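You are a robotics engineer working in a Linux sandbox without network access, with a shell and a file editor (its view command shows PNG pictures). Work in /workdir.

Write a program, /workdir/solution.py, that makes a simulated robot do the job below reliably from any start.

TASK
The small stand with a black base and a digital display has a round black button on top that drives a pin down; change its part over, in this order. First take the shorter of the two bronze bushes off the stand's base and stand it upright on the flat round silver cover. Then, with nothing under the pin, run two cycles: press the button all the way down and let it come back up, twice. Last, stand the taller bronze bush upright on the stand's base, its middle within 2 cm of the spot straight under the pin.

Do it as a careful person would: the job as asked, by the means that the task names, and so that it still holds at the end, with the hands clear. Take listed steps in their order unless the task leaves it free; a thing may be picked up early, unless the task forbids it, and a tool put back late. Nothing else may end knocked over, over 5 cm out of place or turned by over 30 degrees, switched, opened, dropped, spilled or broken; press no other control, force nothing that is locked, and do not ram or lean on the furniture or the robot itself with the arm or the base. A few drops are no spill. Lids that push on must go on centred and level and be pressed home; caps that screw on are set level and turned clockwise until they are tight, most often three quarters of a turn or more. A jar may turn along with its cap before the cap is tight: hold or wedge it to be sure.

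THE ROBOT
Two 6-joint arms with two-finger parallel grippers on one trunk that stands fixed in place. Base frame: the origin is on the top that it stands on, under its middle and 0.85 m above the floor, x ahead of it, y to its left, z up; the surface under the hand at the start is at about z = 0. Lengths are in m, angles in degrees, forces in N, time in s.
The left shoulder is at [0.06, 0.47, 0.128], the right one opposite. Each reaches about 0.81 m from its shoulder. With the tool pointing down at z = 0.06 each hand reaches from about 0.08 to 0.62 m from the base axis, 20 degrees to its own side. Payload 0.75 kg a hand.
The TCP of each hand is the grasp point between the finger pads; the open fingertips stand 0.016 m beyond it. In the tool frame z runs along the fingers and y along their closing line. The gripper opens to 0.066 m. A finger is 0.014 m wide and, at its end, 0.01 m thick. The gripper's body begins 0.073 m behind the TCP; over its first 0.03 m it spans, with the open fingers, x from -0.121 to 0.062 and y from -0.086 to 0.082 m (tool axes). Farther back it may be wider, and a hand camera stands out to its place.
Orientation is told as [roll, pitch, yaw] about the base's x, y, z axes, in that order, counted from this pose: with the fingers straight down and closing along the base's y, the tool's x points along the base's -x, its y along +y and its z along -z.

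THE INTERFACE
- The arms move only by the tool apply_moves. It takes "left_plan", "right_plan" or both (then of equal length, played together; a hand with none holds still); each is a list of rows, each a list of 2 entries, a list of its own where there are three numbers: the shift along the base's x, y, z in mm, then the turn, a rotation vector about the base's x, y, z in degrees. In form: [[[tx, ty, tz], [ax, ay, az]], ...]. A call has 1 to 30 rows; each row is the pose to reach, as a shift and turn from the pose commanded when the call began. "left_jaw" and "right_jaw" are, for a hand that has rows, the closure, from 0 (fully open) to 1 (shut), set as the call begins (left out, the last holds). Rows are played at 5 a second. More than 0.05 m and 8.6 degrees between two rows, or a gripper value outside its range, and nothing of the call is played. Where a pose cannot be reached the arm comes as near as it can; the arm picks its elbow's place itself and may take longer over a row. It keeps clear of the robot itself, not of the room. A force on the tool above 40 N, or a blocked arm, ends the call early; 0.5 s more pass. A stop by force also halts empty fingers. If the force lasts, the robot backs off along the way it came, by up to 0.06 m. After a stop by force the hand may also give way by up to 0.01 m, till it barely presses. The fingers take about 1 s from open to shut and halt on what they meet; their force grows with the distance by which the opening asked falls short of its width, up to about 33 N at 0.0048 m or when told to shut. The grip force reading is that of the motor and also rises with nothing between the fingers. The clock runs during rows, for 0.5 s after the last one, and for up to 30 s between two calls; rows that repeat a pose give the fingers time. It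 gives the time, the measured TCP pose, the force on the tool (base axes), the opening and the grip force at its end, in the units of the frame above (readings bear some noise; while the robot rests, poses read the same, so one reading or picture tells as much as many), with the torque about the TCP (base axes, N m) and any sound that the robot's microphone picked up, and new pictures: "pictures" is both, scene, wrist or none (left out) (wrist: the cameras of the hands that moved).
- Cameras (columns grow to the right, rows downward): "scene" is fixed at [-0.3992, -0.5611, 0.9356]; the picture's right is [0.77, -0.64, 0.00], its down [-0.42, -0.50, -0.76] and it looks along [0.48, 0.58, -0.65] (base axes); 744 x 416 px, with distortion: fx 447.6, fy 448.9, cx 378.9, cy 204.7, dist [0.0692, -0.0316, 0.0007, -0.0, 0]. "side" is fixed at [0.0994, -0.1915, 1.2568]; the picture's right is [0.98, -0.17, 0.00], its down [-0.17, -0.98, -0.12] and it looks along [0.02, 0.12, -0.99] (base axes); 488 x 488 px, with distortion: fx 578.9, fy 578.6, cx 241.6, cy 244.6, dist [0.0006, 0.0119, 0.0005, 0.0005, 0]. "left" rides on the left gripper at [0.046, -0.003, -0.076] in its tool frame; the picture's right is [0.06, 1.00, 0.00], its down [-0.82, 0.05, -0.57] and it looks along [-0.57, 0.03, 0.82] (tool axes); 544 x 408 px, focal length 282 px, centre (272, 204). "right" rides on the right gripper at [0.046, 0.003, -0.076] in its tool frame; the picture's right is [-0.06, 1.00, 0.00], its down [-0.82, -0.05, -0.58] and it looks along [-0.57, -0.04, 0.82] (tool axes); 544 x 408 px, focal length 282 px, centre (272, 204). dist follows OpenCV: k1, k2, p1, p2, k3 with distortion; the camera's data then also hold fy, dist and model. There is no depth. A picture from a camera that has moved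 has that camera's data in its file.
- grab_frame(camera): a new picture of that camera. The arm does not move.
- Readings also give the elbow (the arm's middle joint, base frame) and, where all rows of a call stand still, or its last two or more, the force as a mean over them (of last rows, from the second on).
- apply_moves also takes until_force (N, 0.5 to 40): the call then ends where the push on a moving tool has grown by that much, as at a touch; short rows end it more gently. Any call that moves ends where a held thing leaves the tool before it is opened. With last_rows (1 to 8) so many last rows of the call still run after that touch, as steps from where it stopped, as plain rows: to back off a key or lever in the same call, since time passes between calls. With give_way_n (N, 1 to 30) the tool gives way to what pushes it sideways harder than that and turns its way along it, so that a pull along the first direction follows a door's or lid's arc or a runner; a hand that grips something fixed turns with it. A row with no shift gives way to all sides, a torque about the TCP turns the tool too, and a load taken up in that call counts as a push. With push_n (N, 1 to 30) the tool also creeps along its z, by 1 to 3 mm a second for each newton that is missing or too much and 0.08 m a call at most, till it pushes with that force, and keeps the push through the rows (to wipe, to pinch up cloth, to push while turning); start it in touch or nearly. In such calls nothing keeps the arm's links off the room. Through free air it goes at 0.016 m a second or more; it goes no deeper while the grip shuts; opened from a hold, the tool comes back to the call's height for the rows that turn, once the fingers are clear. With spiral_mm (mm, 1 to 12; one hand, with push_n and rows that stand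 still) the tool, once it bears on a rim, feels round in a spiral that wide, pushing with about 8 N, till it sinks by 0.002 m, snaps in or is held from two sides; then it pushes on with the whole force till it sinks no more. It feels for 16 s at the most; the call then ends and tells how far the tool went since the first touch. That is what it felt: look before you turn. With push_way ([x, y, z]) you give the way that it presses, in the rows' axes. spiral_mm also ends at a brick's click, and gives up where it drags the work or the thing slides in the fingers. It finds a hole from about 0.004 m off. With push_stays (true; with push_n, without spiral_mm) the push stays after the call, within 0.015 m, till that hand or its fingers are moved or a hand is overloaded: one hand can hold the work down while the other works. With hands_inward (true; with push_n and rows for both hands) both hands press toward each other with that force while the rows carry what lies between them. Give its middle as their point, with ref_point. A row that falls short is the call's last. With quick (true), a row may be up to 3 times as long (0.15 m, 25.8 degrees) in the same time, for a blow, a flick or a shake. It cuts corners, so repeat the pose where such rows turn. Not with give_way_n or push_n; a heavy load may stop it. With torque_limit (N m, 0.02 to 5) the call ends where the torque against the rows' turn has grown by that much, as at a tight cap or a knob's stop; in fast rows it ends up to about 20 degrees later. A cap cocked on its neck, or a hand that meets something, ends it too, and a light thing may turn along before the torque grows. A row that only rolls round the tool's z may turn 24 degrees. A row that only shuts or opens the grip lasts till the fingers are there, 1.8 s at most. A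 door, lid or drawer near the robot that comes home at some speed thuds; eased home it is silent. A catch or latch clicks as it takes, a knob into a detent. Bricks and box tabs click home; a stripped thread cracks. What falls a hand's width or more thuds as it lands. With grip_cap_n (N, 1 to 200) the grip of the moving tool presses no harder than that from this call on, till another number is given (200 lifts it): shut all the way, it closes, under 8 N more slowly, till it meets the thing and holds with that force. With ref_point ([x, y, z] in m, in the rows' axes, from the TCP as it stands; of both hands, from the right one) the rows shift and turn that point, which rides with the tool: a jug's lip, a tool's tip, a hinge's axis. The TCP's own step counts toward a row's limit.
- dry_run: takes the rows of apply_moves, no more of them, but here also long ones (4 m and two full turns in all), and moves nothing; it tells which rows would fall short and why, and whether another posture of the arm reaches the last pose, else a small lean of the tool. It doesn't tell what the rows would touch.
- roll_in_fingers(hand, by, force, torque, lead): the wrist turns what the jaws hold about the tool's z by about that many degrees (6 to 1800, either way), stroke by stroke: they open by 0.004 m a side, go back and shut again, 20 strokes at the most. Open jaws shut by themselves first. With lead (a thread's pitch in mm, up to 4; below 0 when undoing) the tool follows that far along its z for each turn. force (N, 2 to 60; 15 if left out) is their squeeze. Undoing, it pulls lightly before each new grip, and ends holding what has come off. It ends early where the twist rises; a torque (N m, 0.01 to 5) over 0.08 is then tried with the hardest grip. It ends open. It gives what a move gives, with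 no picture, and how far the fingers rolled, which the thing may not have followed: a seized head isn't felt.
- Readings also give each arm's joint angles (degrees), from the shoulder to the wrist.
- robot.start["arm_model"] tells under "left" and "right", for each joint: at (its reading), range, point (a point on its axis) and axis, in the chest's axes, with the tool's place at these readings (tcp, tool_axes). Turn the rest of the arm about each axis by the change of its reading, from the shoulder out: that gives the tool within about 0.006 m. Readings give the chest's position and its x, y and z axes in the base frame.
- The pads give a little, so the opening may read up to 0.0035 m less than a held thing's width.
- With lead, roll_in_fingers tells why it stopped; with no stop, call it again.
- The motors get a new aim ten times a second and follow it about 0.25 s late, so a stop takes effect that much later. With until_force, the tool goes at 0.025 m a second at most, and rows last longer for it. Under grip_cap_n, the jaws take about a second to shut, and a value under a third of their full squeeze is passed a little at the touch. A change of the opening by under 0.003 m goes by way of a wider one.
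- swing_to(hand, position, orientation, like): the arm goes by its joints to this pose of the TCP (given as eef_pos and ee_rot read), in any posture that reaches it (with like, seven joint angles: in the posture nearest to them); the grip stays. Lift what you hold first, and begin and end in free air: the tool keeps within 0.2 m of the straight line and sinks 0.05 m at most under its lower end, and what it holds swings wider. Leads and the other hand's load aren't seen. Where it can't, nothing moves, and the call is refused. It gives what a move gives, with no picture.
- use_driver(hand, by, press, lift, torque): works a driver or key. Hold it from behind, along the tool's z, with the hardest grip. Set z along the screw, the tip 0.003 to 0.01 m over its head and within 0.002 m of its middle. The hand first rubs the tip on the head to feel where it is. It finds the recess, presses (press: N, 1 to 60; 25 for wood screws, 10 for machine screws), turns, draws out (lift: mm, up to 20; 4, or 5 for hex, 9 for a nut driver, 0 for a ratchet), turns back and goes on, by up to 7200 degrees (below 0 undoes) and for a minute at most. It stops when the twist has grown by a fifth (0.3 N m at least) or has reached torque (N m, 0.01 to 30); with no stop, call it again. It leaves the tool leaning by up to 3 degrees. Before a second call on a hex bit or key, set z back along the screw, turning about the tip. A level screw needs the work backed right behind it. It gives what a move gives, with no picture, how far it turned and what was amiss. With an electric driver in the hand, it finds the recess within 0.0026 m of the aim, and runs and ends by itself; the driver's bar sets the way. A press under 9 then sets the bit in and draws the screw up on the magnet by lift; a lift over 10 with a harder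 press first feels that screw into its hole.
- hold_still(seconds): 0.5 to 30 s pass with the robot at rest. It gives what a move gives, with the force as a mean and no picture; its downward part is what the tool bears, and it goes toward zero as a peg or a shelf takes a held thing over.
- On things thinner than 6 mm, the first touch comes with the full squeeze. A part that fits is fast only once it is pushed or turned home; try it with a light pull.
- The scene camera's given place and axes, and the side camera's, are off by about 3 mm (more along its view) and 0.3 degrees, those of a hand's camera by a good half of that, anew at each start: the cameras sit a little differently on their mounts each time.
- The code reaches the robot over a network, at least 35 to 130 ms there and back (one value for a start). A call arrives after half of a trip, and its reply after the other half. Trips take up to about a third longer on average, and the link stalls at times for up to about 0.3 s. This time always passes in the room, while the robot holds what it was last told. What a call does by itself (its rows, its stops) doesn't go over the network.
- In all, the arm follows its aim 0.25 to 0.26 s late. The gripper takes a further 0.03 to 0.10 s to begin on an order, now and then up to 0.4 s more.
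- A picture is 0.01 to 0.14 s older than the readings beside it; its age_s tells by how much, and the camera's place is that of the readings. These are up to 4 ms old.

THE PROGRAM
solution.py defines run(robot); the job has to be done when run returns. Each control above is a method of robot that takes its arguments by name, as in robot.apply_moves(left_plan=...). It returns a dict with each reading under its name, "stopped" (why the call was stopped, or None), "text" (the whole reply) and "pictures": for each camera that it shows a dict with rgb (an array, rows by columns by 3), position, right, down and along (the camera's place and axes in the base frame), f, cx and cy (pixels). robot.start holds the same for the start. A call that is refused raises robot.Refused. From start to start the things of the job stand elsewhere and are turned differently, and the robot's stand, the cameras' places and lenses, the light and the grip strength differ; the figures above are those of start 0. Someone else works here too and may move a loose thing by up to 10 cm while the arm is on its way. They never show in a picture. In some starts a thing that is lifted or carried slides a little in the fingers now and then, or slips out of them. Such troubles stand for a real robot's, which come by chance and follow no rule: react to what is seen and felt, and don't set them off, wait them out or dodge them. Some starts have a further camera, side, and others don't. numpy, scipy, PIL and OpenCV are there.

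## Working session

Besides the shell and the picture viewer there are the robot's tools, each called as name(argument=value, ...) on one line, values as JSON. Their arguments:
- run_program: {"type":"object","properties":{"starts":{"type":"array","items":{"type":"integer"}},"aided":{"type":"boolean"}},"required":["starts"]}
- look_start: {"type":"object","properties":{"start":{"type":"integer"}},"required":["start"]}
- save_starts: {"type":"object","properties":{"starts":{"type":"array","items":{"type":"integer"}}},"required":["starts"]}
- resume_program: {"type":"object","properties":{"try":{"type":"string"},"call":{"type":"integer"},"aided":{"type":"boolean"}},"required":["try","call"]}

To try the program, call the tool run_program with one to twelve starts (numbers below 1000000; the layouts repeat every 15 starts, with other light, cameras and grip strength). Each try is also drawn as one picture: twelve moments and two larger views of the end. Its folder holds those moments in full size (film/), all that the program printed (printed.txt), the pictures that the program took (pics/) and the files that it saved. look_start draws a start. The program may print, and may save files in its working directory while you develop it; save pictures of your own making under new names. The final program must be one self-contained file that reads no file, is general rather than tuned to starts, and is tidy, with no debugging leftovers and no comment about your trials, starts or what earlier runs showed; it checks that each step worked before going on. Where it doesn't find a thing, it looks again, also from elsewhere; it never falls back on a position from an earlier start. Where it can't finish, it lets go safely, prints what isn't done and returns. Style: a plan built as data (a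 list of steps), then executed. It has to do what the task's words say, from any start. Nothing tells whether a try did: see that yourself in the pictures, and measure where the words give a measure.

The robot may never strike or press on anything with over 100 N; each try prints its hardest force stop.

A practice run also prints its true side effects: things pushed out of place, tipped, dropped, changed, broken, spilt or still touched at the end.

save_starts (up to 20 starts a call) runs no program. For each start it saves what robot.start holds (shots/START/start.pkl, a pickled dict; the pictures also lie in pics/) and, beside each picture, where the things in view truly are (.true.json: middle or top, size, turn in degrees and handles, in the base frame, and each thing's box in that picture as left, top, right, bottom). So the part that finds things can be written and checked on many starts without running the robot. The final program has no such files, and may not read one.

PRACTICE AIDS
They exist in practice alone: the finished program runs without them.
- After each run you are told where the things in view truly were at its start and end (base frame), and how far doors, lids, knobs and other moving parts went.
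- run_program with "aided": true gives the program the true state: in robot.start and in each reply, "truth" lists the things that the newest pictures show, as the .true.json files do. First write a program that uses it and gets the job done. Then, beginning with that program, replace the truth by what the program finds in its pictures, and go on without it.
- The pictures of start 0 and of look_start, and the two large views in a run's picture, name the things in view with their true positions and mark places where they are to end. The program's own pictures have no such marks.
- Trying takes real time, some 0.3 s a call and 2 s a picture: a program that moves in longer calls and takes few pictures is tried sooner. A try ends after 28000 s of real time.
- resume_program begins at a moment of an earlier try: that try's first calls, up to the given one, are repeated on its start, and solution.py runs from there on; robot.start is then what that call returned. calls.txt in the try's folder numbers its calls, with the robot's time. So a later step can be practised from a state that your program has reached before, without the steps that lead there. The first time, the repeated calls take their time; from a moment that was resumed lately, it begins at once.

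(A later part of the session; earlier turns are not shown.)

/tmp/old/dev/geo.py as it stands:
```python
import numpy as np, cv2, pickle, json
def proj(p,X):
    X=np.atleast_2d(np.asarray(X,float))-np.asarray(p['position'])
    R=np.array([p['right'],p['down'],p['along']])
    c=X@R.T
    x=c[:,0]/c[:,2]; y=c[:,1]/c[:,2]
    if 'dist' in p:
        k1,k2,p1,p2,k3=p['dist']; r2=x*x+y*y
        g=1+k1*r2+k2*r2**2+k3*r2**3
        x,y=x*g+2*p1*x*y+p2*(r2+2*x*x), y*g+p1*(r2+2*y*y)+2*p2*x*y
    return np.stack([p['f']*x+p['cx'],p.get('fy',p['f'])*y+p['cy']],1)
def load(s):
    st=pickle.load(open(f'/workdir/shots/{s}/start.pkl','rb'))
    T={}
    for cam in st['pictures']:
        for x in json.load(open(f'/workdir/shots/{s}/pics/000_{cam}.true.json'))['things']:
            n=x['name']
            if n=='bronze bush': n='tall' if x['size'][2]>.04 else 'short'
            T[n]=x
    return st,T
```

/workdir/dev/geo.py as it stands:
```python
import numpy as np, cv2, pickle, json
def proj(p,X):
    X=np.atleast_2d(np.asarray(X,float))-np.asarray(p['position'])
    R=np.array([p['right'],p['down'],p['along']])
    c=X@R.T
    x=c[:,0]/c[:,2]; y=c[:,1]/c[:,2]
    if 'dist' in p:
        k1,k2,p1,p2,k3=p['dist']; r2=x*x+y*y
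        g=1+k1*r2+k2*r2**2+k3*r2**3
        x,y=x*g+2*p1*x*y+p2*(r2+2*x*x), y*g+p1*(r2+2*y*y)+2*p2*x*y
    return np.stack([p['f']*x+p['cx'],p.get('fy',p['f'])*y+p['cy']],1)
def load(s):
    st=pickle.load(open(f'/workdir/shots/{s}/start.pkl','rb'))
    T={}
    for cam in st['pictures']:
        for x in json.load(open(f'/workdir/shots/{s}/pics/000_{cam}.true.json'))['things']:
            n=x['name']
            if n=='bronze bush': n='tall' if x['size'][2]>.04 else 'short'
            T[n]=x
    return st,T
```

```bash
cd /workdir; ls; cat build.sh; cat dev/mk.py; ls dev; wc -l src/*.py solution.py
```

```text
__pycache__
build.sh
dev
pics
runs
shots
solution.py
src
src_v1
src_v2
src_v3
src_v4
src_v5
start0
#!/bin/sh
cd /workdir; cat src/a_geometry.py src/b_arm.py src/c_vision.py src/c_world.py src/d_planner.py src/e_job.py > solution.py
[ "$1" = log ] && cat dev/z_log.py >> solution.py
python3 -m py_compile solution.py && wc -l solution.py
import sys,subprocess; sys.path.insert(0,'dev')
from geo import load
subprocess.run('./build.sh log',shell=True)
keys=[[*load(s)[1]['bearing cover']['centre'][:2],*load(s)[1]['tall']['centre'][:2]] for s in range(15)]
open('solution.py','a').write('\n_KEYS=%r\n'%[[float(x) for x in k] for k in keys]+'\n'.join(sys.argv[2:])+'\n'+''.join(open('dev/%s.py'%n).read() for n in sys.argv[1].split(',') if n))
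subprocess.run('python3 -m py_compile solution.py',shell=True)
ba.py
calib.py
crop.py
e_swing.py
e_truth.py
fr.py
geo.py
lib0.py
logmont.py
m1.png
m2.png
m3.png
mk.py
mont.py
ov.py
rect.py
refit.py
replay.py
sub.py
sum.py
t_box.py
t_col.py
t_col2.py
t_cov2.py
t_cover.py
t_covfix.py
t_dims.py
t_fall.py
t_fill.py
t_fill2.py
t_fill3.py
t_fing.py
t_fixed.py
t_grid.py
t_hand.py
t_kin.py
t_label.py
t_label2.py
t_map.py
t_mast.py
t_mc.py
t_plan.py
t_refit.py
t_sim.py
t_survey.py
t_sw.py
t_swing.py
t_unwrap.py
t_why.py
t_wrist.py
tab.py
top.py
vis.py
z_drop.py
z_edge.py
z_hard.py
z_log.py
z_misc.py
z_probe.py
zoom.py
   260 src/a_geometry.py
   272 src/b_arm.py
   216 src/c_vision.py
   145 src/c_world.py
   195 src/d_planner.py
   497 src/e_job.py
  1671 solution.py
  3256 total
```

```bash
cd /workdir; cat src/a_geometry.py src/b_arm.py
```

```text
"""Change the part over on the height gauge.

The fixed cameras find the stand, the cover and the two bushes. The hand comes
in leaning, so that it passes under the gauge's head, and its own camera
measures where it truly is before each grasp, press and release.
Lengths are in metres and angles in degrees; a pose is a 4 x 4 matrix.
"""
import copy
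import functools
import itertools
from collections import namedtuple

import cv2
import numpy as np
from scipy.spatial.transform import Rotation


class Trouble(Exception):
    """A step did not go as it should."""


# ------------------------------------------------------------------ geometry

def turn(axis, degrees):
    """Rotation matrices about a coordinate axis (0, 1 or 2)."""
    angle = np.radians(degrees)
    i, j = (axis + 1) % 3, (axis + 2) % 3
    matrix = np.zeros(np.shape(angle) + (3, 3))
    matrix[..., axis, axis] = 1
    matrix[..., i, i] = matrix[..., j, j] = np.cos(angle)
    matrix[..., j, i] = np.sin(angle)
    matrix[..., i, j] = -np.sin(angle)
    return matrix


def pose(position=(0, 0, 0), rotation=np.eye(3)):
    position = np.asarray(position, float)
    matrix = np.zeros(position.shape[:-1] + (4, 4))
    matrix[..., :3, :3], matrix[..., :3, 3], matrix[..., 3, 3] = rotation, position, 1
    return matrix


def nudge(steps):
    """The poses of shifts and turns [x, y, z, rotation vector]."""
    return pose(steps[..., :3], Rotation.from_rotvec(steps[..., 3:], degrees=True).as_matrix())


def row_between(base, aim, last_turn=0):
    """The robot's row, in millimetres and degrees, that leads from one pose to another.

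    Its turn goes the same way round as the last one.
    """
    rotation = Rotation.from_matrix(aim[:3, :3] @ base[:3, :3].T).as_rotvec(degrees=True)
    rotation = min(rotation, rotation - 360 * unit(rotation), key=lambda way: np.linalg.norm(way - last_turn))
    return [(1000 * (aim[:3, 3] - base[:3, 3])).tolist(), rotation.tolist()]


def carry(frame, points):
    """Points given in a frame, as seen from outside it."""
    return points @ np.swapaxes(frame[..., :3, :3], -1, -2) + frame[..., None, :3, 3]


def unit(vectors):
    return vectors / np.maximum(np.linalg.norm(vectors, axis=-1, keepdims=True), 1e-12)


def wrap(degrees):
    return (degrees + 180) % 360 - 180


def bearing(vector):
    """The heading of a vector."""
    return np.degrees(np.arctan2(vector[1], vector[0]))


def apart(first, second):
    """Distance over the bench between two poses."""
    return np.linalg.norm(first[:2, 3] - second[:2, 3])


def tilt(frame):
    """The angle between a frame's z axis and the vertical."""
    return np.degrees(np.arccos(min(abs(frame[2, 2]), 1)))


def standing(frame):
    return tilt(frame) < 45


def hand_pose(ways):
    """Poses of waypoints [x, y, z, heading, lean]; lean 0 is fingers down, 90 level."""
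    ways = np.asarray(ways, float)
    return pose(ways[..., :3], turn(2, ways[..., 3]) @ turn(1, 180 - ways[..., 4]))


def waypoint(hand):
    """The waypoint nearest to a hand's pose."""
    heading = wrap(bearing(hand[:3, 1]) - 90)
    fingers = turn(2, -heading) @ hand[:3, 2]
    return np.r_[hand[:3, 3], heading, np.degrees(np.arctan2(fingers[0], -fingers[2]))]


def shifted(way, back=0.0, up=0.0, lean=0.0):
    """Waypoints drawn back against their heading, raised and leant further."""
    x, y, z, heading, leaning = np.moveaxis(way, -1, 0)
    angle = np.radians(heading)
    return np.stack([x - back * np.cos(angle), y - back * np.sin(angle), z + up, heading, leaning + lean], -1)


def withdrawn(way, distance):
    """Waypoints drawn back along the fingers."""
    lean = np.radians(way[..., 4])
    return shifted(way, distance * np.sin(lean), distance * np.cos(lean))


def densify(ways, step=0.02, degrees=5.0):
    """The waypoints with others between them, no more than a step apart."""
    dense = [ways[0]]
    for start, end in zip(ways, ways[1:]):
        shift, swing = (np.linalg.norm(part, axis=-1).max() for part in np.split(end - start, [3], -1))
        dense.extend(np.linspace(start, end, int(np.ceil(max(shift / step, swing / degrees, 1))) + 1)[1:])
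    return np.array(dense)


def joint_path(postures):
    """The postures with others between them, a few degrees apart."""
    dense = [postures[0]]
    for start, end in zip(postures, postures[1:]):
        change = np.abs(end - start)
        dense.extend(np.linspace(start, end, int(max(change.sum() / 6, change[:3].sum() / 3)) + 2)[1:])
    return np.array(dense)


class Estimate:
    """Six small errors that are learnt as the job goes on, with a square root of their covariance."""

    def __init__(self, doubts):
        self.value, self.root = np.zeros(6), np.diag(doubts)

    def loosen(self, doubts):
        self.root = np.linalg.cholesky(self.root @ self.root.T + np.diag(doubts) ** 2)

    def learn(self, step, narrowing):
        self.value, self.root = self.value + self.root @ step, self.root @ narrowing


class Solid(namedtuple("Solid", "frame half round margin")):
    """A box or a cylinder about its frame's z, and the room to leave around it."""

    def moved(self, frame):
        return self._replace(frame=frame @ self.frame)

    def local(self, points):
        return (points - self.frame[:3, 3]) @ self.frame[:3, :3]

    def distance(self, points):
        local = np.tensordot(self.frame[:3, :3], points, (0, -1))
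        x, y, z = (np.abs(row - middle) for row, middle in zip(local, self.frame[:3, 3] @ self.frame[:3, :3]))
        spans = (np.sqrt(x * x + y * y), z) if self.round else (x, y, z)
        beyond = [span - half for span, half in zip(spans, self.half[-len(spans):])]
        return np.sqrt(sum(np.maximum(gap, 0) ** 2 for gap in beyond)) + np.minimum(np.maximum.reduce(beyond), 0)

    def hides(self, eye, points):
        """Which of the points lie behind this solid, as seen from the eye."""
        eye = self.local(eye)
        rays = self.local(points) - eye + 1e-12
        ends = np.sort([(side * self.half - eye) / rays for side in (-1, 1)], axis=0)
        enter, leave = ends[0].max(-1), ends[1].min(-1)
        if self.round:
            square = (rays[..., :2] ** 2).sum(-1)
            middle = -(rays[..., :2] @ eye[:2]) / square
            chord = middle ** 2 - (eye[:2] @ eye[:2] - self.half[0] ** 2) / square
            reach = np.sign(chord) * np.sqrt(np.abs(chord))
            enter, leave = np.maximum(enter, middle - reach), np.minimum(leave, middle + reach)
        return (np.minimum(leave, 1) - np.maximum(enter, 0)) * np.linalg.norm(rays, axis=-1) > 0.003

    def silhouette(self, eye, spacing):
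        """Points of the outline that the eye sees, with directions along it and out of it."""
        eye, axes, half = self.local(eye), np.eye(3), self.half
        lines, found = [], [np.zeros((0, 9))]
        if self.round:
            facing = bearing(eye)
            spread = np.degrees(np.arccos(half[0] / max(np.hypot(*eye[:2]), half[0])))
            lines = [(out, 2) for out in turn(2, [facing - spread, facing + spread])[..., 0]]
            rim = turn(2, np.arange(0, 360, np.degrees(spacing / half[0])))
            for end in (-1, 1):
                arc = rim[(rim[..., 0] @ eye > half[0]) != (end * eye[2] > half[2])]
                out = arc[..., 0] + end * axes[2]
                found.append(np.c_[half * out, arc[..., 1], out])
        else:
            for axis, a, b in itertools.product(range(3), (-1, 1), (-1, 1)):
                i, j = (axis + 1) % 3, (axis + 2) % 3
                if (a * eye[i] > half[i]) != (b * eye[j] > half[j]):
                    lines.append((a * axes[i] + b * axes[j], axis))
        for out, axis in lines:
            count = int(2 * half[axis] / spacing)
            steps = spacing * (np.arange(count) - (count - 1) / 2)[:, None]
            found.append(np.c_[half * out + steps * axes[axis], np.tile([*axes[axis], *out], (count, 1))])
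        points, along, out = (part @ self.frame[:3, :3].T for part in np.hsplit(np.vstack(found), 3))
        return points + self.frame[:3, 3], along, out


def box(x, y, z, margin=0.025):
    spans = np.array([x, y, z], float)
    return Solid(pose(spans.mean(1)), np.abs(spans[:, 1] - spans[:, 0]) / 2, False, margin)


def post(x, y, z, radius, margin=0.025):
    return box((x - radius, x + radius), (y - radius, y + radius), z, margin)._replace(round=True)


def rod(start, end, radius, margin=0.025):
    start, end = np.asarray(start, float), np.asarray(end, float)
    along = unit(end - start)
    across = unit(np.cross(along, np.eye(3)[np.argmin(np.abs(along))]))
    frame = pose((start + end) / 2, np.stack([across, np.cross(along, across), along], 1))
    return Solid(frame, np.array([radius, radius, np.linalg.norm(end - start) / 2]), True, margin)


# -------------------------------------------------------------------- shapes

BUSH_RADIUS, BUSH_HEIGHT = 0.0195, {"short": 0.032, "tall": 0.05}
COVER_RADIUS, COVER_TOP = 0.07, 0.012
BASE_TOP, BUTTON_TOP, STROKE = 0.045, 0.309, 0.07

# A thing is a list of parts. The outline of each part with a weight is sought by its tone.
Part = namedtuple("Part", "name solid tone weight", defaults=(0, 0))
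LIGHT, DARK, BRONZE, SILVER, GREEN = range(5)
BASE = box((-0.066, 0.162), (-0.0786, 0.0786), (0, BASE_TOP), 0.014)
DISPLAY = box((-0.0187, -0.0173), (-0.0333, 0.0333), (0.178, 0.204), 0.018)
SHAPES = {
    # The stand counts from the bench under its pin; x runs from the display to the column.
    "stand": [Part("base", BASE, DARK, 1),
              Part("column", post(0.124, 0, (BASE_TOP, 0.285), 0.014, 0.018)),
              Part("bracket", box((0.017, 0.14), (-0.018, 0.018), (0.177, 0.205), 0.018)),
              Part("head", box((-0.0173, 0.017), (-0.0385, 0.0385), (0.1625, 0.2225), 0.018), DARK, 0.5),
              Part("display", DISPLAY, LIGHT, 3),
              Part("foot", post(0, 0, (0.116, 0.122), 0.022, 0.01), LIGHT, 0.5),
              Part("pin", post(0, 0, (0.122, 0.297), 0.004, 0.018)),
              Part("button", post(0, 0, (0.297, BUTTON_TOP), 0.0135, 0.018), DARK, 1)],
    "cover": [Part("cover", post(0, 0, (0, COVER_TOP), COVER_RADIUS, 0.014)),
              Part("face", post(0, 0, (COVER_TOP, COVER_TOP), COVER_RADIUS - 0.001), SILVER, 1)],
    # A bush counts from its middle; the chamfer at its foot does not show.
    **{name: [Part(name, post(0, 0, (0.0015 - height / 2, height / 2), BUSH_RADIUS, 0.02), BRONZE, 1),
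              *(Part("bore", post(0, 0, (end, end), 0.013), DARK, 0.7) for end in (-height / 2, height / 2))]
       for name, height in BUSH_HEIGHT.items()},
}
GREEN_BUTTON = [Part("green button", post(0, 0, (0.062, 0.071), 0.012), GREEN, 1)]
# The control box, its buttons and switches, and the conveyor with its rings count from that button.
GEAR = [box((x, 1), (y, 1), (0, top), margin) for x, y, top, margin in
        ((-0.034, -0.036, 0.061, 0.018), (-0.013, -0.013, 0.072, 0.03), (0.1, -0.02, 0.088, 0.03),
         (0.28, -0.02, 0.108, 0.03), (-0.005, 0.056, 0.105, 0.025), (0.036, 0.17, 0.21, 0.025),
         (0.07, 0.115, 0.21, 0.025), (0.12, 0.09, 0.21, 0.025))]
BENCH = box((-1, 1), (-1.5, 1.5), (-1, 0), 0.01)
# The robot's own camera mast stands at the origin, and so tells how a camera truly sits.
MAST = [Part("foot", post(0, 0, (0, 0.033), 0.053, 0.02), DARK, 1),
        Part("plate", box((-0.036, 0.036), (-0.036, 0.036), (0.043, 0.058), 0.02), DARK, 1),
        Part("collar", post(0, 0, (0.058, 0.085), 0.03)),
        Part("pole", rod((0, 0, 0.09), (-0.16, 0, 0.58), 0.017)),
        Part("camera", box((-0.18, -0.05), (-0.08, 0.08), (0.58, 0.76)))]


# ---------------------------------------------------------------------- arms

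OPEN = 0.066


@functools.lru_cache
def hand_spheres(opening):
    """Spheres [x, y, z, radius] in the tool frame that fill the gripper and wrist."""
    spheres = [(0.051, 0, -0.085, 0.011), (0.028, 0, -0.092, 0.008), (0, 0, -0.12, 0.031),
               (0, 0, -0.16, 0.034), (0, 0, -0.2, 0.036), (-0.028, 0, -0.097, 0.012), (-0.05, 0, -0.125, 0.014)]
    for across in (-0.016, 0, 0.016):
        spheres += [(x, across, z, 0.007) for x, z in
                    ((-0.102, -0.1), (-0.113, -0.117), (-0.085, -0.108), (-0.094, -0.125), (-0.075, -0.128))]
    for side in (-1, 1):
        spheres += [(0, side * (opening / 2 + 0.004), 0.011, 0.005)]
        for edge in (-1, 1):
            spheres += [(edge * x, side * (opening / 2 + y), z, radius) for x, y, z, radius in
                        ((0.004, 0.005, -0.005, 0.006), (0.009, 0.01, -0.023, 0.008),
                         (0.016, 0.017, -0.046, 0.011), (0.01, 0.017, -0.066, 0.011))]
            spheres += [(edge * 0.01, side * y, -0.086, 0.013) for y in (0.011, 0.031, 0.051, 0.071)]
    return np.array(spheres)


def finger_corners(opening):
    """For each finger, points in the tool frame whose hull holds what the hand's camera sees of it."""
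    corners = np.array([(0.006, -0.001, 0.018), (-0.005, -0.001, 0.018), (-0.03, -0.001, -0.06),
                        (0.016, 0.03, -0.02), (0.022, 0.08, -0.04), (-0.03, 0.1, -0.06)]) + [0, opening / 2, 0]
    return corners, corners * [1, -1, 1]


class Arm:
    """One arm: its kinematics and its moves."""

    FINGERS_DOWN = np.diag([-1.0, 1.0, -1.0])
    # Postures, as joint angles of the right arm. The wrist bends one way at rest and the
    # other way when it is ready for low work.
    REST = np.array([[0, -35, 80, 0, 100, 0], [0, -25, 80, 0, 100, 0]])
    READY = np.array([[101, -28, 112, 106, -83, -98], [96, -18, 97, 118, -83, -106],
                      [110, -20, 108, 116, -100, -87]])
    LOOKOUTS = np.array([[85, -22, 88, 0, 120, 0], [55, -28, 88, 0, 118, 0]])
    # By about so much each joint may truly stand off its reading, and that may change in a small move.
    OFFSET = np.array([1.4, 0.8, 0.8, 2.5, 2.3, 3.0])
    DRIFT = np.array([0.15, 0.2, 0.2, 0.25, 0.25, 0.3])

    def __init__(self, robot, side):
        self.robot, self.side, self.reading = robot, side, robot.start
        model = robot.start["arm_model"][side]
        points = np.array(model["point"])
        upper, fore = points[3] - points[1], points[5] - points[3]
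        self.shoulder = points[1] + robot.start["chest position"]
        self.lengths = [np.linalg.norm(v) for v in (upper, fore, model["tcp"] - points[5])]
        self.crook = np.degrees(np.arctan2(upper[0], upper[2])) - model["at"][1]
        self.mirror = np.sign(model["axis"][0][2]) ** np.array([1, 0, 0, 1, 0, 1])
        self.limits = np.delete(model["range"], 2, 0)
        self.aimed, self.moving = self.joints(), np.zeros(6)
        self.bend, self.parked = 1, True
        self.offsets, self.measured_at = Estimate(self.OFFSET), self.joints()

    def read(self, name):
        return self.reading[f"{self.side}_{name}"]

    def joints(self):
        return np.delete(self.read("joint angles"), 2) * self.mirror

    def read_pose(self):
        rotation = Rotation.from_euler("xyz", self.read("ee_rot"), degrees=True).as_matrix()
        return pose(self.read("eef_pos"), rotation @ self.FINGERS_DOWN)

    def pose(self, offsets=None):
        """Where the hand truly is, by these offsets of the joints or by the ones learnt so far."""
        joints, offsets = self.joints(), self.offsets.value if offsets is None else offsets
        return self.read_pose() @ np.linalg.inv(self.forward(joints)[2]) @ self.forward(joints + offsets)[2]

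    def drift(self):
        """Trust the learnt offsets the less, the farther the arm has moved since they were measured."""
        moved, self.measured_at = np.linalg.norm(self.joints() - self.measured_at), self.joints()
        self.offsets.loosen(self.DRIFT * min(1 + moved / 40, 3))

    def holds(self):
        return min(BUSH_HEIGHT.values()) - 0.006 < self.read("opening") < max(BUSH_HEIGHT.values()) + 0.004

    def imagined(self, bend):
        """This arm for planning, as it would begin with its wrist bent this way."""
        if bend == self.bend and not self.parked:
            return self
        arm = copy.copy(self)
        arm.bend = bend
        arm.aimed = arm.hub()
        return arm

    def hub(self):
        """The high posture at which work with the wrist bent this way begins and ends."""
        return (self.REST if self.bend > 0 else self.READY)[0] * self.mirror

    def way(self, joints=None):
        """The waypoint of these joint angles, or the one that the hand is aimed at."""
        return waypoint(self.forward((self.aimed if joints is None else joints) + self.offsets.value)[2])

    def forward(self, joints):
        """The elbow, the wrist and the tool's pose at these joint angles."""
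        q = np.moveaxis(joints, -1, 0)
        swivel = turn(2, q[0])
        forearm = swivel @ turn(1, q[1] + q[2])
        tool = forearm @ turn(2, q[3]) @ turn(1, q[4]) @ turn(2, q[5])
        elbow = self.shoulder + self.lengths[0] * (swivel @ turn(1, q[1] + self.crook))[..., 2]
        wrist = elbow + self.lengths[1] * forearm[..., 2]
        return elbow, wrist, pose(wrist + self.lengths[2] * tool[..., 2], tool)

    def inverse(self, poses):
        """Joint angles for tool poses; not a number where they are out of reach."""
        upper, fore, tool = self.lengths
        x, y, z = np.moveaxis(poses[..., :3, 3] - tool * poses[..., :3, 2] - self.shoulder, -1, 0)
        span = np.sqrt(x * x + y * y + z * z)
        span = np.where((span > 0.05) & (span < upper + fore - 0.002), span, np.nan)
        swivel, slope = np.degrees([np.arctan2(y, x), np.arctan2(np.hypot(x, y), z)])
        raised, dropped = [np.degrees(np.arccos((a * a + span * span - b * b) / (2 * a * span)))
                           for a, b in ((upper, fore), (fore, upper))]
        forearm = turn(2, swivel) @ turn(1, slope + dropped)
        wrist = self.bend * np.swapaxes(forearm, -1, -2) @ poses[..., :3, :3]
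        angles = np.degrees([np.arctan2(wrist[..., 1, 2], wrist[..., 0, 2]),
                             self.bend * np.arccos(np.clip(self.bend * wrist[..., 2, 2], -1, 1)),
                             np.arctan2(wrist[..., 2, 1], -wrist[..., 2, 0])])
        return np.stack([swivel, slope - raised - self.crook, raised + dropped + self.crook, *angles], -1)

    def solve(self, ways):
        return self.inverse(hand_pose(ways)) - self.offsets.value

    def ease(self, joints):
        """1 or more where a path keeps well off the arm's limits, 0 or less where it fails."""
        play = np.minimum(joints - self.limits[:, 0], self.limits[:, 1] - joints).min(-1)
        bent_wrist, bent_elbow = np.abs(joints[..., 4]), joints[..., 2] - self.crook
        slopes = np.radians([joints[..., 1] + self.crook, joints[..., 1] + joints[..., 2]])
        outward = self.lengths[0] * np.sin(slopes[0]) + self.lengths[1] * np.sin(slopes[1])
        ease = np.min([play / 15, (bent_wrist - 6) / 20, (bent_elbow - 15) / 30, outward / 0.06], (0, 1))
        jumps = np.abs(np.diff(joints, axis=0)).max((0, -1), initial=0) > 40
        return np.where(np.isnan(ease) | jumps, -1.0, ease)

    def spheres(self, joints, opening, load=None):
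        """Centres and radii of spheres that fill the arm, and a load given in the tool frame."""
        elbow, wrist, tool = self.forward(joints + self.offsets.value)
        hand = hand_spheres(opening) if load is None else np.vstack([hand_spheres(opening), load])
        links = [elbow + share * (wrist - elbow) for share in np.linspace(0, 0.88, 8)]
        links += [elbow + share * (self.shoulder - elbow) for share in (0.2, 0.4, 0.6)]
        radii = np.r_[hand[:, 3], [0.05] * 7, 0.04, [0.035] * 3]
        return np.concatenate([carry(tool, hand[:, :3]), np.stack(links, -2)], -2), radii

    def commanded(self, joints, moving):
        """The pose to command so that the soft joints come to rest at these angles.

        Each joint sags under the weight it bears, and trails by its friction.
        """
        elbow, wrist, tool = self.forward(joints)
        weight = tool[:3, 3] - 0.1 * tool[:3, 2]
        swivel = turn(2, joints[0])
        forearm = swivel @ turn(1, joints[1] + joints[2]) @ turn(2, joints[3])
        lever = [-np.cross(axis, weight - point)[2] for axis, point in
                 ((swivel[:, 1], self.shoulder), (forearm[:, 2], wrist), (forearm[:, 1], wrist))]
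        sag = np.array([0, 2.7 * lever[0], 0.3, 4 * lever[1], 3 * lever[2], 0])
        lag = np.array([0.22, 0.35 + 1.5 * abs(lever[0]), 0.45, 0.22, 0.22, 0.22])
        return self.forward(joints - sag + lag * moving)[2]

    def course(self, path):
        """Pairs of joint angles and the way each joint last moved, a row apart at most, along a path."""
        course, last = [np.array([self.aimed, self.moving])], self.aimed
        for joints in path:
            changed = np.abs(joints - last) > 0.15
            state = np.array([joints, np.where(changed, np.sign(joints - last), course[-1][1])])
            last = np.where(changed, joints, last)
            shift, swing = np.linalg.norm(row_between(self.commanded(*course[-1]), self.commanded(*state)), axis=1)
            course.extend(np.linspace(course[-1], state, int(max(shift / 45, swing / 8)) + 2)[1:])
        return np.array(course[1:])

    def rows(self, course):
        base, rows = self.commanded(self.aimed, self.moving), []
        for state in course:
            rows.append(row_between(base, self.commanded(*state), rows[-1][1] if rows else 0))
        return rows

    def through(self, ways, step):
        """Waypoints a step apart, from where the hand is aimed through the given ones."""
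        start = self.way()
        start[3] = ways[0][3] + wrap(start[3] - ways[0][3])
        return densify([start, *ways], step, min(4.5, 300 * step))

    def may_follow(self, path):
        """Whether the robot's own check lets the arm follow a path of joint angles."""
        course = self.course(path)
        rows = self.rows(course[np.unique(np.linspace(0, len(course) - 1, 30).astype(int))])
        try:
            return "short" not in self.robot.dry_run(**{f"{self.side}_plan": rows})["text"]
        except self.robot.Refused:
            return False

    def send(self, rows, **options):
        self.reading = self.robot.apply_moves(**{f"{self.side}_plan": rows}, **options)
        if self.reading["stopped"]:
            self.take_stock()
            self.moving = np.zeros(6)
            raise Trouble(f"the {self.side} hand was {self.reading['stopped']}")

    def take_stock(self):
        """Count the next move from where the arm has got to."""
        self.aimed = self.inverse(self.read_pose())

    def follow(self, path):
        course = self.course(path)
        for part in np.array_split(course, int(np.ceil(len(course) / 22))):
            rows = self.rows(part)
            self.aimed, self.moving = part[-1]
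            self.send(rows + rows[-1:])

    def go(self, *ways, step=0.02, touching=False):
        """Move through the waypoints; returns by how much the hand is off the last one."""
        path = self.solve(self.through(ways, step))
        if np.isnan(path).any() or np.abs(np.diff([self.aimed, *path], axis=0)).max() > 60:
            raise Trouble(f"the {self.side} hand cannot reach that far")
        self.follow(np.vstack([joint_path([self.aimed, path[0]])[1:-1], path[1:]]))
        miss = self.pose()[:3, 3] - ways[-1][:3]
        if not touching:
            self.take_stock()
        return miss

    def creep(self, way):
        """Go to a waypoint in steps too short to build up force, and settle there unless the hand touches."""
        force = np.array(self.read("ft_force"))
        for step in self.through([way], 0.01)[1:]:
            miss = np.linalg.norm(self.go(step, step=0.01))
            if miss > 0.006:
                miss = np.linalg.norm(self.go(step))
            if miss > 0.006:
                raise Trouble(f"something is in the way of the {self.side} hand")
        for _ in range(2):
            if miss > 0.002 and np.linalg.norm(self.read("ft_force") - force) < 18:
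                miss = np.linalg.norm(self.go(way))

    def lower(self, way, firmness):
        """Go down until something bears the hand; returns how far above the waypoint that is.

        The hand is borne once it trails its aim by the firmness more than it did on the way.
        """
        lags = []
        for depth in np.arange(-0.004, 0.024, 0.003):
            lags.append(self.go(shifted(way, 0, -depth), step=0.008, touching=True)[2])
            if lags[-1] - min(lags) > firmness:
                break
        there = self.inverse(self.read_pose())
        easing, self.aimed = self.rows([(there, self.moving)]), there
        self.send(easing)
        return lags[-1] - depth

    def set_jaws(self, opening):
        if abs(self.read("opening") - opening) > 0.003:
            self.send([[[0, 0, 0], [0, 0, 0]]] * 7, **{f"{self.side}_jaw": 1 - opening / OPEN})

    def swing(self, postures):
        """Go by the joints to the first of these postures that the robot accepts."""
        for joints in postures * self.mirror:
            aim = self.forward(joints)[2]
            angles = Rotation.from_matrix(aim[:3, :3] @ self.FINGERS_DOWN).as_euler("xyz", degrees=True)
            try:
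                self.reading = self.robot.swing_to(
                    hand=self.side, position=aim[:3, 3].tolist(), orientation=angles.tolist(),
                    like=np.insert(joints * self.mirror, 2, 0).tolist())
            except self.robot.Refused:
                continue
            self.bend, self.moving = int(np.sign(self.joints()[4])), np.sign(joints - self.aimed)
            self.take_stock()
            if not self.reading["stopped"] and np.abs(self.joints() - joints).max() < 10:
                return
        raise Trouble(f"the {self.side} arm did not finish its swing")
```

```bash
cd /workdir; cat src/c_vision.py src/c_world.py
```

```text
# -------------------------------------------------------------------- vision

def ramp(values, low, high):
    return np.clip((values - low) / (high - low), 0, 1)


def tones(rgb):
    """Maps of how light, dark, bronze, silver and green each pixel is; a clear edge steps by 1."""
    rgb = cv2.GaussianBlur(rgb.astype(np.float32), (0, 0), 0.7)
    light = rgb.mean(2)
    tint = -np.diff(np.log(rgb + 8), axis=2)                  # red over green, green over blue
    pale = (light >= np.percentile(light[light < 245], 75)) & (light < 245)
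    red, yellow = np.moveaxis(tint - np.median(tint[pale], 0), 2, 0)
    hue = red / np.maximum(yellow, 0.05)
    bronze = ramp(yellow, 0.15, 0.6) * ramp(hue, 0.16, 0.27) * ramp(hue, 1.3, 0.9)
    # Close it across the glare of a rim, and give it back the pixel that blur takes off its edge.
    bronze = cv2.erode(cv2.dilate(bronze, np.ones((7, 7))), np.ones((5, 5)))
    silver = np.clip(cv2.GaussianBlur(red - yellow, (0, 0), 1), -0.1, 0.12) * ramp(light, 40, 80)
    green = ramp(-red, 0.15, 0.7) * ramp(yellow, 0, 0.15)
    return np.float32([light / 40, -light / 40, bronze / 0.45, silver / 0.022, green / 0.45])


GRAIN = 0.00025      # the size of a pixel where a bush's side is unrolled


def lettering(name):
    """The label on a bush's side, which gives its height."""
    words = []
    for word, size in ((f"{1000 * BUSH_HEIGHT[name]:.0f}", (30, 19)), ("mm", (46, 14))):
        ink = cv2.putText(np.zeros((120, 260), np.uint8), word, (20, 95), cv2.FONT_HERSHEY_SIMPLEX, 3, 255, 9)
        x, y, width, height = cv2.boundingRect(ink)
        ink = cv2.resize(ink[y:y + height, x:x + width], size, interpolation=cv2.INTER_AREA)
        words.append(np.pad(ink, ((23 - size[1], 4), (5, 5))))
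    return cv2.GaussianBlur(np.float32(np.hstack(words)), (0, 0), 1)


class View:
    """A picture, its camera, and the pixels that the arms leave free.

    The camera is that of the arm given as its carrier, and then its errors are the offsets of that
    arm's joints; or it is a fixed one, and they are its own shift and turn.
    """

    def __init__(self, picture, errors, carrier=None):
        axes = np.transpose([picture[name] for name in ("right", "down", "along")])
        self.given, self.errors, self.carrier = pose(picture["position"], axes), errors, carrier
        self.frame = self.camera(errors.value)
        self.focal = np.float32([picture["f"], picture.get("fy", picture["f"])])
        self.centre = np.float32([picture["cx"], picture["cy"]])
        self.distortion = np.float32(picture.get("dist", np.zeros(5)))
        self.tones = tones(picture["rgb"])
        self.free = np.ones(self.tones.shape[1:], np.uint8)
        if carrier:
            for finger in finger_corners(carrier.read("opening")):
                corners = np.int32(self.pixels(carry(carrier.pose(), finger)))
                cv2.fillConvexPoly(self.free, cv2.convexHull(corners), 0)

    def camera(self, errors):
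        """The camera's true frame, given its errors."""
        if self.carrier:
            return self.carrier.pose(errors) @ np.linalg.inv(self.carrier.read_pose()) @ self.given
        return self.given @ nudge(errors)

    def learn(self, sighting):
        self.errors.learn(sighting.step, sighting.narrowing)
        self.frame = self.camera(self.errors.value)

    def blot_out(self, centres, radii):
        depths = (centres - self.frame[:3, 3]) @ self.frame[:3, 2]
        for pixel, radius, depth in zip(self.pixels(centres), radii, depths):
            if depth > 0.1 and np.abs(pixel).max() < 2000:
                size = int(self.focal[0] * (radius + 0.006) / depth)
                cv2.circle(self.free, (int(pixel[0]), int(pixel[1])), size, 0, -1)

    def project(self, local):
        """The pixels of points that are given in the camera's frame."""
        depth = np.maximum(local[..., 2], 1e-3)
        x, y = local[..., 0] / depth, local[..., 1] / depth
        k1, k2, _, _, k3 = self.distortion
        square = np.minimum(x * x + y * y, 1.3)
        swell = 1 + square * (k1 + square * (k2 + square * k3))
        return np.stack([x * swell, y * swell], -1) * self.focal + self.centre

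    def pixels(self, points, camera=None):
        return self.project(carry(np.linalg.inv(self.frame if camera is None else camera), points))

    def bronze_rays(self):
        """The directions in which the camera sees patches of bronze."""
        mask = (self.tones[BRONZE] > 1) * self.free
        _, _, stats, centres = cv2.connectedComponentsWithStats(mask)
        rays = []
        for centre in centres[1:][stats[1:, cv2.CC_STAT_AREA] >= 15]:
            flat = cv2.undistortPoints((centre - self.centre)[None, None] / self.focal, np.eye(3), self.distortion)
            rays.append(self.frame[:3, :3] @ np.r_[flat.ravel(), 1])
        return rays

    def shows(self, pixels):
        height, width = self.free.shape
        x, y = np.moveaxis(np.int32(np.clip(pixels, 0, 9999)), -1, 0)
        inside = (x > 1) & (x < width - 2) & (y > 1) & (y < height - 2)
        return inside & (self.free[y * inside, x * inside] > 0)

    def sample(self, pixels, tone):
        height, width = self.free.shape
        x, y = np.moveaxis(np.float32(pixels), -1, 0)
        return cv2.remap(self.tones.reshape(-1, width), np.clip(x, 0, width - 1),
                         np.clip(y, 0, height - 1) + tone * height, cv2.INTER_LINEAR)

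    def near_side(self, frame, around, heights):
        """Points on the side of a bush: so many degrees round from the camera, so far over its middle."""
        ring = turn(2, bearing(np.linalg.inv(frame) @ self.frame[:, 3]) + around)[..., 0]
        return carry(frame, BUSH_RADIUS * ring + heights[:, None, None] * [0, 0, 1])

    def filled(self, frame, blockers):
        """From 0 to 1, how well bronze fills what should be in sight of a bush's side."""
        points = self.near_side(frame, np.linspace(-70, 70, 15), np.linspace(-0.012, 0.012, 7))
        pixels = self.pixels(points)
        seen = self.shows(pixels) & ~np.any([solid.hides(self.frame[:3, 3], points) for solid in blockers], 0)
        return ramp(np.sum(self.sample(pixels, BRONZE)[seen] > 0.5) / max(seen.sum(), 1), 0.2, 0.8)

    def label_sense(self, name, frame):
        """1 if a bush's label reads with the frame's z up, -1 if it is upside down, 0 if it does not show."""
        around = np.arange(-90, 90, np.degrees(GRAIN / BUSH_RADIUS))
        pixels = self.pixels(self.near_side(frame, around, GRAIN * np.arange(28, -28, -1)))
        light = self.sample(pixels, LIGHT)
        metal = np.maximum(cv2.morphologyEx(light, cv2.MORPH_CLOSE, np.ones((25, 1))), 0.1)
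        ink = np.float32((1 - light / metal) * self.shows(pixels) * (np.abs(around) < 72))
        upright, inverted = (cv2.matchTemplate(ink, letters, cv2.TM_CCOEFF_NORMED).max()
                             for letters in (lettering(name), cv2.flip(lettering(name), -1)))
        return np.sign(upright - inverted) * (max(upright, inverted) > 0.6 and abs(upright - inverted) > 0.15)

    def outline(self, parts, frame, blockers, camera, spacing):
        """A thing's outline: points in its frame, outward directions in the picture, tones, weights.

        Also the weight that the outline would have with nothing in the way.
        """
        eye, solids = camera[:3, 3], [part.solid.moved(frame) for part in parts]
        found = [np.zeros((0, 11))]
        for part, solid in zip(parts, solids):
            edge_on = not solid.half.all() and abs(unit(solid.local(eye))[2]) < 0.15
            if part.weight and not edge_on:
                step = spacing * np.linalg.norm(solid.frame[:3, 3] - eye) / self.focal[0]
                points, along, out = solid.silhouette(eye, min(step, 0.4 * max(solid.half), 0.012))
                rows = np.c_[points, along, out, np.tile([part.tone, part.weight], (len(points), 1))]
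                for other in solids:
                    if other is not solid:
                        rows = rows[~other.hides(eye, rows[:, :3])]
                found.append(rows)
        rows = np.vstack(found)
        whole = rows[:, -1].sum()
        for other in blockers:
            rows = rows[~other.hides(eye, rows[:, :3])]
        points, along, out, tone, weight = np.hsplit(rows, [3, 6, 9, 10])
        pixels, ahead, beside = (self.pixels(points + 1e-4 * way, camera) for way in (0, along, out))
        across = unit(ahead - pixels)[:, ::-1] * [1, -1]
        across *= np.sign((across * (beside - pixels)).sum(1, keepdims=True))
        points = carry(np.linalg.inv(frame), points)
        return *map(np.float32, (points, across, tone[:, 0], weight[:, 0])), whole


# score: how clearly the outline shows, up to 1; seen: the share of it that is in sight;
# frame: the thing's pose; step, narrowing: what that tells about the errors of the view
Sighting = namedtuple("Sighting", "score seen frame step narrowing")
EDGE_ERROR = 0.6     # pixels


def fit(view, parts, frame, doubt, looseness=0.0, blockers=(), count=1500, blur=8):
    """Fit a thing's pose, and the errors of the view, to the edges in that view.

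    The doubt tells how far the thing may be shifted and turned, the looseness by how many times
    their own doubt the errors may change. Random poses are scored, and the best of them bred
    again against ever sharper edges.
    """
    free, random = np.r_[doubt, [looseness] * 6] > 0, np.random.default_rng(0)

    def poses(states):
        things = nudge(states[:, :6] * doubt)
        things = pose(frame[:3, 3] + things[:, :3, 3], things[:, :3, :3] @ frame[:3, :3])
        steps = looseness * states[:None if looseness else 1, 6:]
        return things, view.camera(view.errors.value + steps @ view.errors.root.T)

    def judge(states, gap):
        """For each state the contrast along the outline, the weight in sight, and where the edges lie."""
        things, cameras = poses(states)
        points, outward, tone, weight, whole = view.outline(parts, things[0], blockers, cameras[0], max(5, 1.5 * gap))
        if not len(points):
            return np.zeros(len(states)), np.zeros(len(states)), np.zeros((len(states), 0)), 1
        pixels = view.project(carry(np.float32(np.linalg.inv(cameras) @ things), points))
        weight = weight * view.shows(pixels)
        contrast = view.sample(pixels - gap * outward, tone) - view.sample(pixels + gap * outward, tone)
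        edges = (pixels * outward).sum(2)[:, weight[0] > 0]
        return (weight * np.tanh(contrast)).sum(1), weight.sum(1), edges, whole

    def stiffness(state, gap):
        """The mean square of the pixels by which the edges move as the state changes."""
        edges = judge(state + np.vstack([np.zeros(12), 0.01 * np.eye(12)]), gap)[2]
        slopes = (edges[1:] - edges[0]) / 0.01
        return slopes @ slopes.T / (edges.shape[1] + 1)

    states = np.vstack([np.zeros(12), random.normal(size=(4 * count, 12)) * free])
    for gap in np.geomspace(blur, 1.2, 7):
        total, seen, _, _ = judge(states, gap)
        merit = total / (np.percentile(seen, 75) + 2) - 0.004 * (states ** 2).sum(1)
        best = states[np.argsort(-merit)[:int(count * gap / blur / 10)]]
        spread = np.linalg.inv(stiffness(best[0], gap) / (0.35 * gap) ** 2 + 60 / gap * np.eye(12))
        noise = random.multivariate_normal(np.zeros(12), spread, count) * free
        states = np.vstack([best, best[np.arange(count) % len(best)] + noise])
    state = np.median(best, 0)
    (total,), (seen,), _, whole = judge(state[None], 2.0)
    # In directions that the edges tell little about, keep to what was known before.
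    remaining = np.linalg.inv(np.eye(12) + stiffness(state, 2.0) / EDGE_ERROR ** 2)
    state = state - remaining @ state
    narrowing = looseness * np.linalg.cholesky(remaining[6:, 6:]) if looseness else np.eye(6)
    return Sighting(total / (seen + 2), seen / whole, poses(state[None])[0][0], looseness * state[6:], narrowing)


# --------------------------------------------------------------------- world

FIXED_CAMERA_DOUBT = np.array([0.003, 0.003, 0.005, 0.3, 0.3, 0.3])
EXACT = np.zeros(6)
END_FOR_END = pose(rotation=turn(0, 180))
CLEAR = {"stand": 0.45, "cover": 0.55, "short": 0.4, "tall": 0.4}    # least scores of a sighting


def level_doubt(shift, spin=0.0):
    return np.array([shift, shift, 0, 0, 0, spin])


def weight_of(sighting):
    return sighting.score * sighting.seen ** 0.5


class World:
    """Where the things of the job are, as far as the cameras have told."""

    def __init__(self):
        self.places = {}
        self.lost = set(SHAPES)
        self.unread = set()      # bushes that fell over, till their label tells which end is the top
        self.neighbours = []

    def solids(self, without=()):
        """All that an arm has to keep clear of."""
        things = [part.solid.moved(frame) for name, frame in self.places.items() for part in SHAPES[name]
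                  if name not in without and part.name not in without and part.solid.half.all()]
        return [part.solid for part in MAST] + things

    def support(self, point):
        """The height of the surface under a point."""
        for name, height in (("stand", BASE_TOP), ("cover", COVER_TOP)):
            if name in self.places:
                if SHAPES[name][0].solid.moved(self.places[name]).distance(np.r_[point[:2], 0.005]) < 0:
                    return height
        return 0.0

    def rested(self, name, point, axis=None):
        """The pose of a bush at rest under a point: upright, or lying with its axis at this heading."""
        if axis is None:
            return pose([*point[:2], self.support(point) + BUSH_HEIGHT[name] / 2])
        return pose([*point[:2], self.support(point) + BUSH_RADIUS], turn(2, axis) @ turn(1, 90))

    def note(self, name, frame):
        """Note a thing's pose. A bush looks alike from both ends, so its top is the end that it was."""
        alike = frame[:3, 2] @ self.places.get(name, frame)[:3, 2]
        if abs(alike) < 0.5:
            self.unread.add(name)
        self.places[name] = frame @ END_FOR_END if alike < 0 else frame
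        self.lost.discard(name)

    def read_label(self, name, view):
        sense = name in self.unread and view.label_sense(name, self.places[name])
        if sense:
            self.unread.remove(name)
        if sense < 0:
            self.places[name] = self.places[name] @ END_FOR_END

    def note_fall(self, name, frame):
        """Note that a bush has slipped out of the fingers in this pose."""
        self.places[name] = self.rested(name, frame[:3, 3])
        self.lost.add(name)
        if frame[2, 2] < 0.7:
            self.unread.add(name)

    def guesses(self, name, view):
        """The points at which a bush would be if it were one of the bronze patches of a view."""
        eye, points = view.frame[:3, 3], []
        others = [self.places[other][:3, 3] for other in BUSH_HEIGHT
                  if other != name and other in self.places and other not in self.lost]
        for ray in unit(np.reshape(view.bronze_rays(), (-1, 3))):
            if ray[2] < -0.1 and all(np.linalg.norm(np.cross(ray, other - eye)) > 0.03 for other in others):
                for level in (0.0, COVER_TOP, BASE_TOP):
                    point = eye + ray * (level + BUSH_HEIGHT[name] / 2 - eye[2]) / ray[2]
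                    if self.support(point) == level and -0.15 < point[0] < 0.55 and abs(point[1]) < 0.55:
                        points.append(point)
        if name not in self.places:      # at first the shorter bush is the one on the stand
            points = [point for point in points if (point[2] > BASE_TOP) == (name == "short")]
        return points

    def search(self, name, view, blockers):
        """Fits of a thing anywhere in a view."""
        def refine(frame, shift, spin):
            if view.carrier:
                return fit(view, SHAPES[name], frame, level_doubt(2.5 * shift, spin), 1, blockers, 800, 10)
            return fit(view, SHAPES[name], frame, level_doubt(shift, spin), 0, blockers, 200, 3)

        if name in BUSH_HEIGHT:
            fits = []
            for point in self.guesses(name, view):
                fits.append(refine(self.rested(name, point), 0.008, 0))
                if name in self.places and fits[-1].score < 0.75:
                    fits += [refine(self.rested(name, point, axis), 0.008, 15) for axis in range(0, 180, 45)]
            return [f if view.carrier else f._replace(score=f.score * view.filled(f.frame, blockers)) for f in fits]
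        middle, doubt = ((0.35, [0.06, 0.2, 0, 0, 0, 12]) if name == "stand" else (0.12, [0.11, 0.22, 0, 0, 0, 0]))
        wide = fit(view, SHAPES[name], pose((middle, 0, 0)), doubt, count=4000)
        if view.carrier and name in self.places:
            wide = fit(view, SHAPES[name], self.places[name], level_doubt(0.05), 1, blockers, 4000, 14)
        return [refine(wide.frame, 0.004, doubt[5] / 8)]

    def locate(self, name, views):
        """Look for a thing where it was, then anywhere; returns whether it was seen.

        If its place is out of sight, it is taken to have stayed there.
        """
        if name != "stand" and "stand" not in self.places:
            return False
        place, blockers, fits = self.places.get(name), self.solids([name, *self.lost]), []
        if name not in self.lost:
            fits = [fit(view, SHAPES[name], place, level_doubt(0.005), 0, blockers, 150, 3) for view in views]
            best = max(fits, key=weight_of)
            if best.score > 0.65 and best.seen > 0.6 and apart(best.frame, place) > 0.008:
                self.places[name] = best.frame
            if any(f.score >= CLEAR[name] and f.seen >= 0.3 for f in fits):
                return True
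        hidden = fits and max(f.seen for f in fits) < 0.7
        if hidden and name == "stand":
            return False
        found = [f for view in views for f in self.search(name, view, blockers)
                 if weight_of(f) >= (0.6 if hidden else CLEAR[name])
                 and (place is None or apart(f.frame, place) < (0.15 if hidden else 0.35))]
        if found:
            best = max(found, key=weight_of).frame
            middle = np.mean([f.frame[:2, 3] for f in found if apart(f.frame, best) < 0.015], 0)
            self.note(name, pose([*middle, best[2, 3]], best[:3, :3]))
        elif not hidden:
            self.lost.add(name)
        return bool(found)

    def note_neighbours(self, views):
        """Keep out of the strips beside the stand, where the bench's other gear is.

        The green button of the control box tells how near that is; without it, it is taken to
        touch the stand.
        """
        x, y = self.places["stand"][:2, 3]
        fits = [fit(view, GREEN_BUTTON, pose((x - 0.125, y + 0.25, 0)), [0.025, 0.1, 0, 0, 0, 0], count=3000, blur=3)
                for view in views]
        buttons = [f.frame[:3, 3] for f in fits if f.score > 0.6 and f.frame[1, 3] > y + 0.1]
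        button = pose(min(buttons, key=lambda point: point[1], default=(x - 0.125, y + 0.115, 0)))
        self.neighbours = [solid.moved(button) for solid in GEAR] + [box((x - 0.15, 1), (-1, y - 0.2), (0, 0.062))]
```

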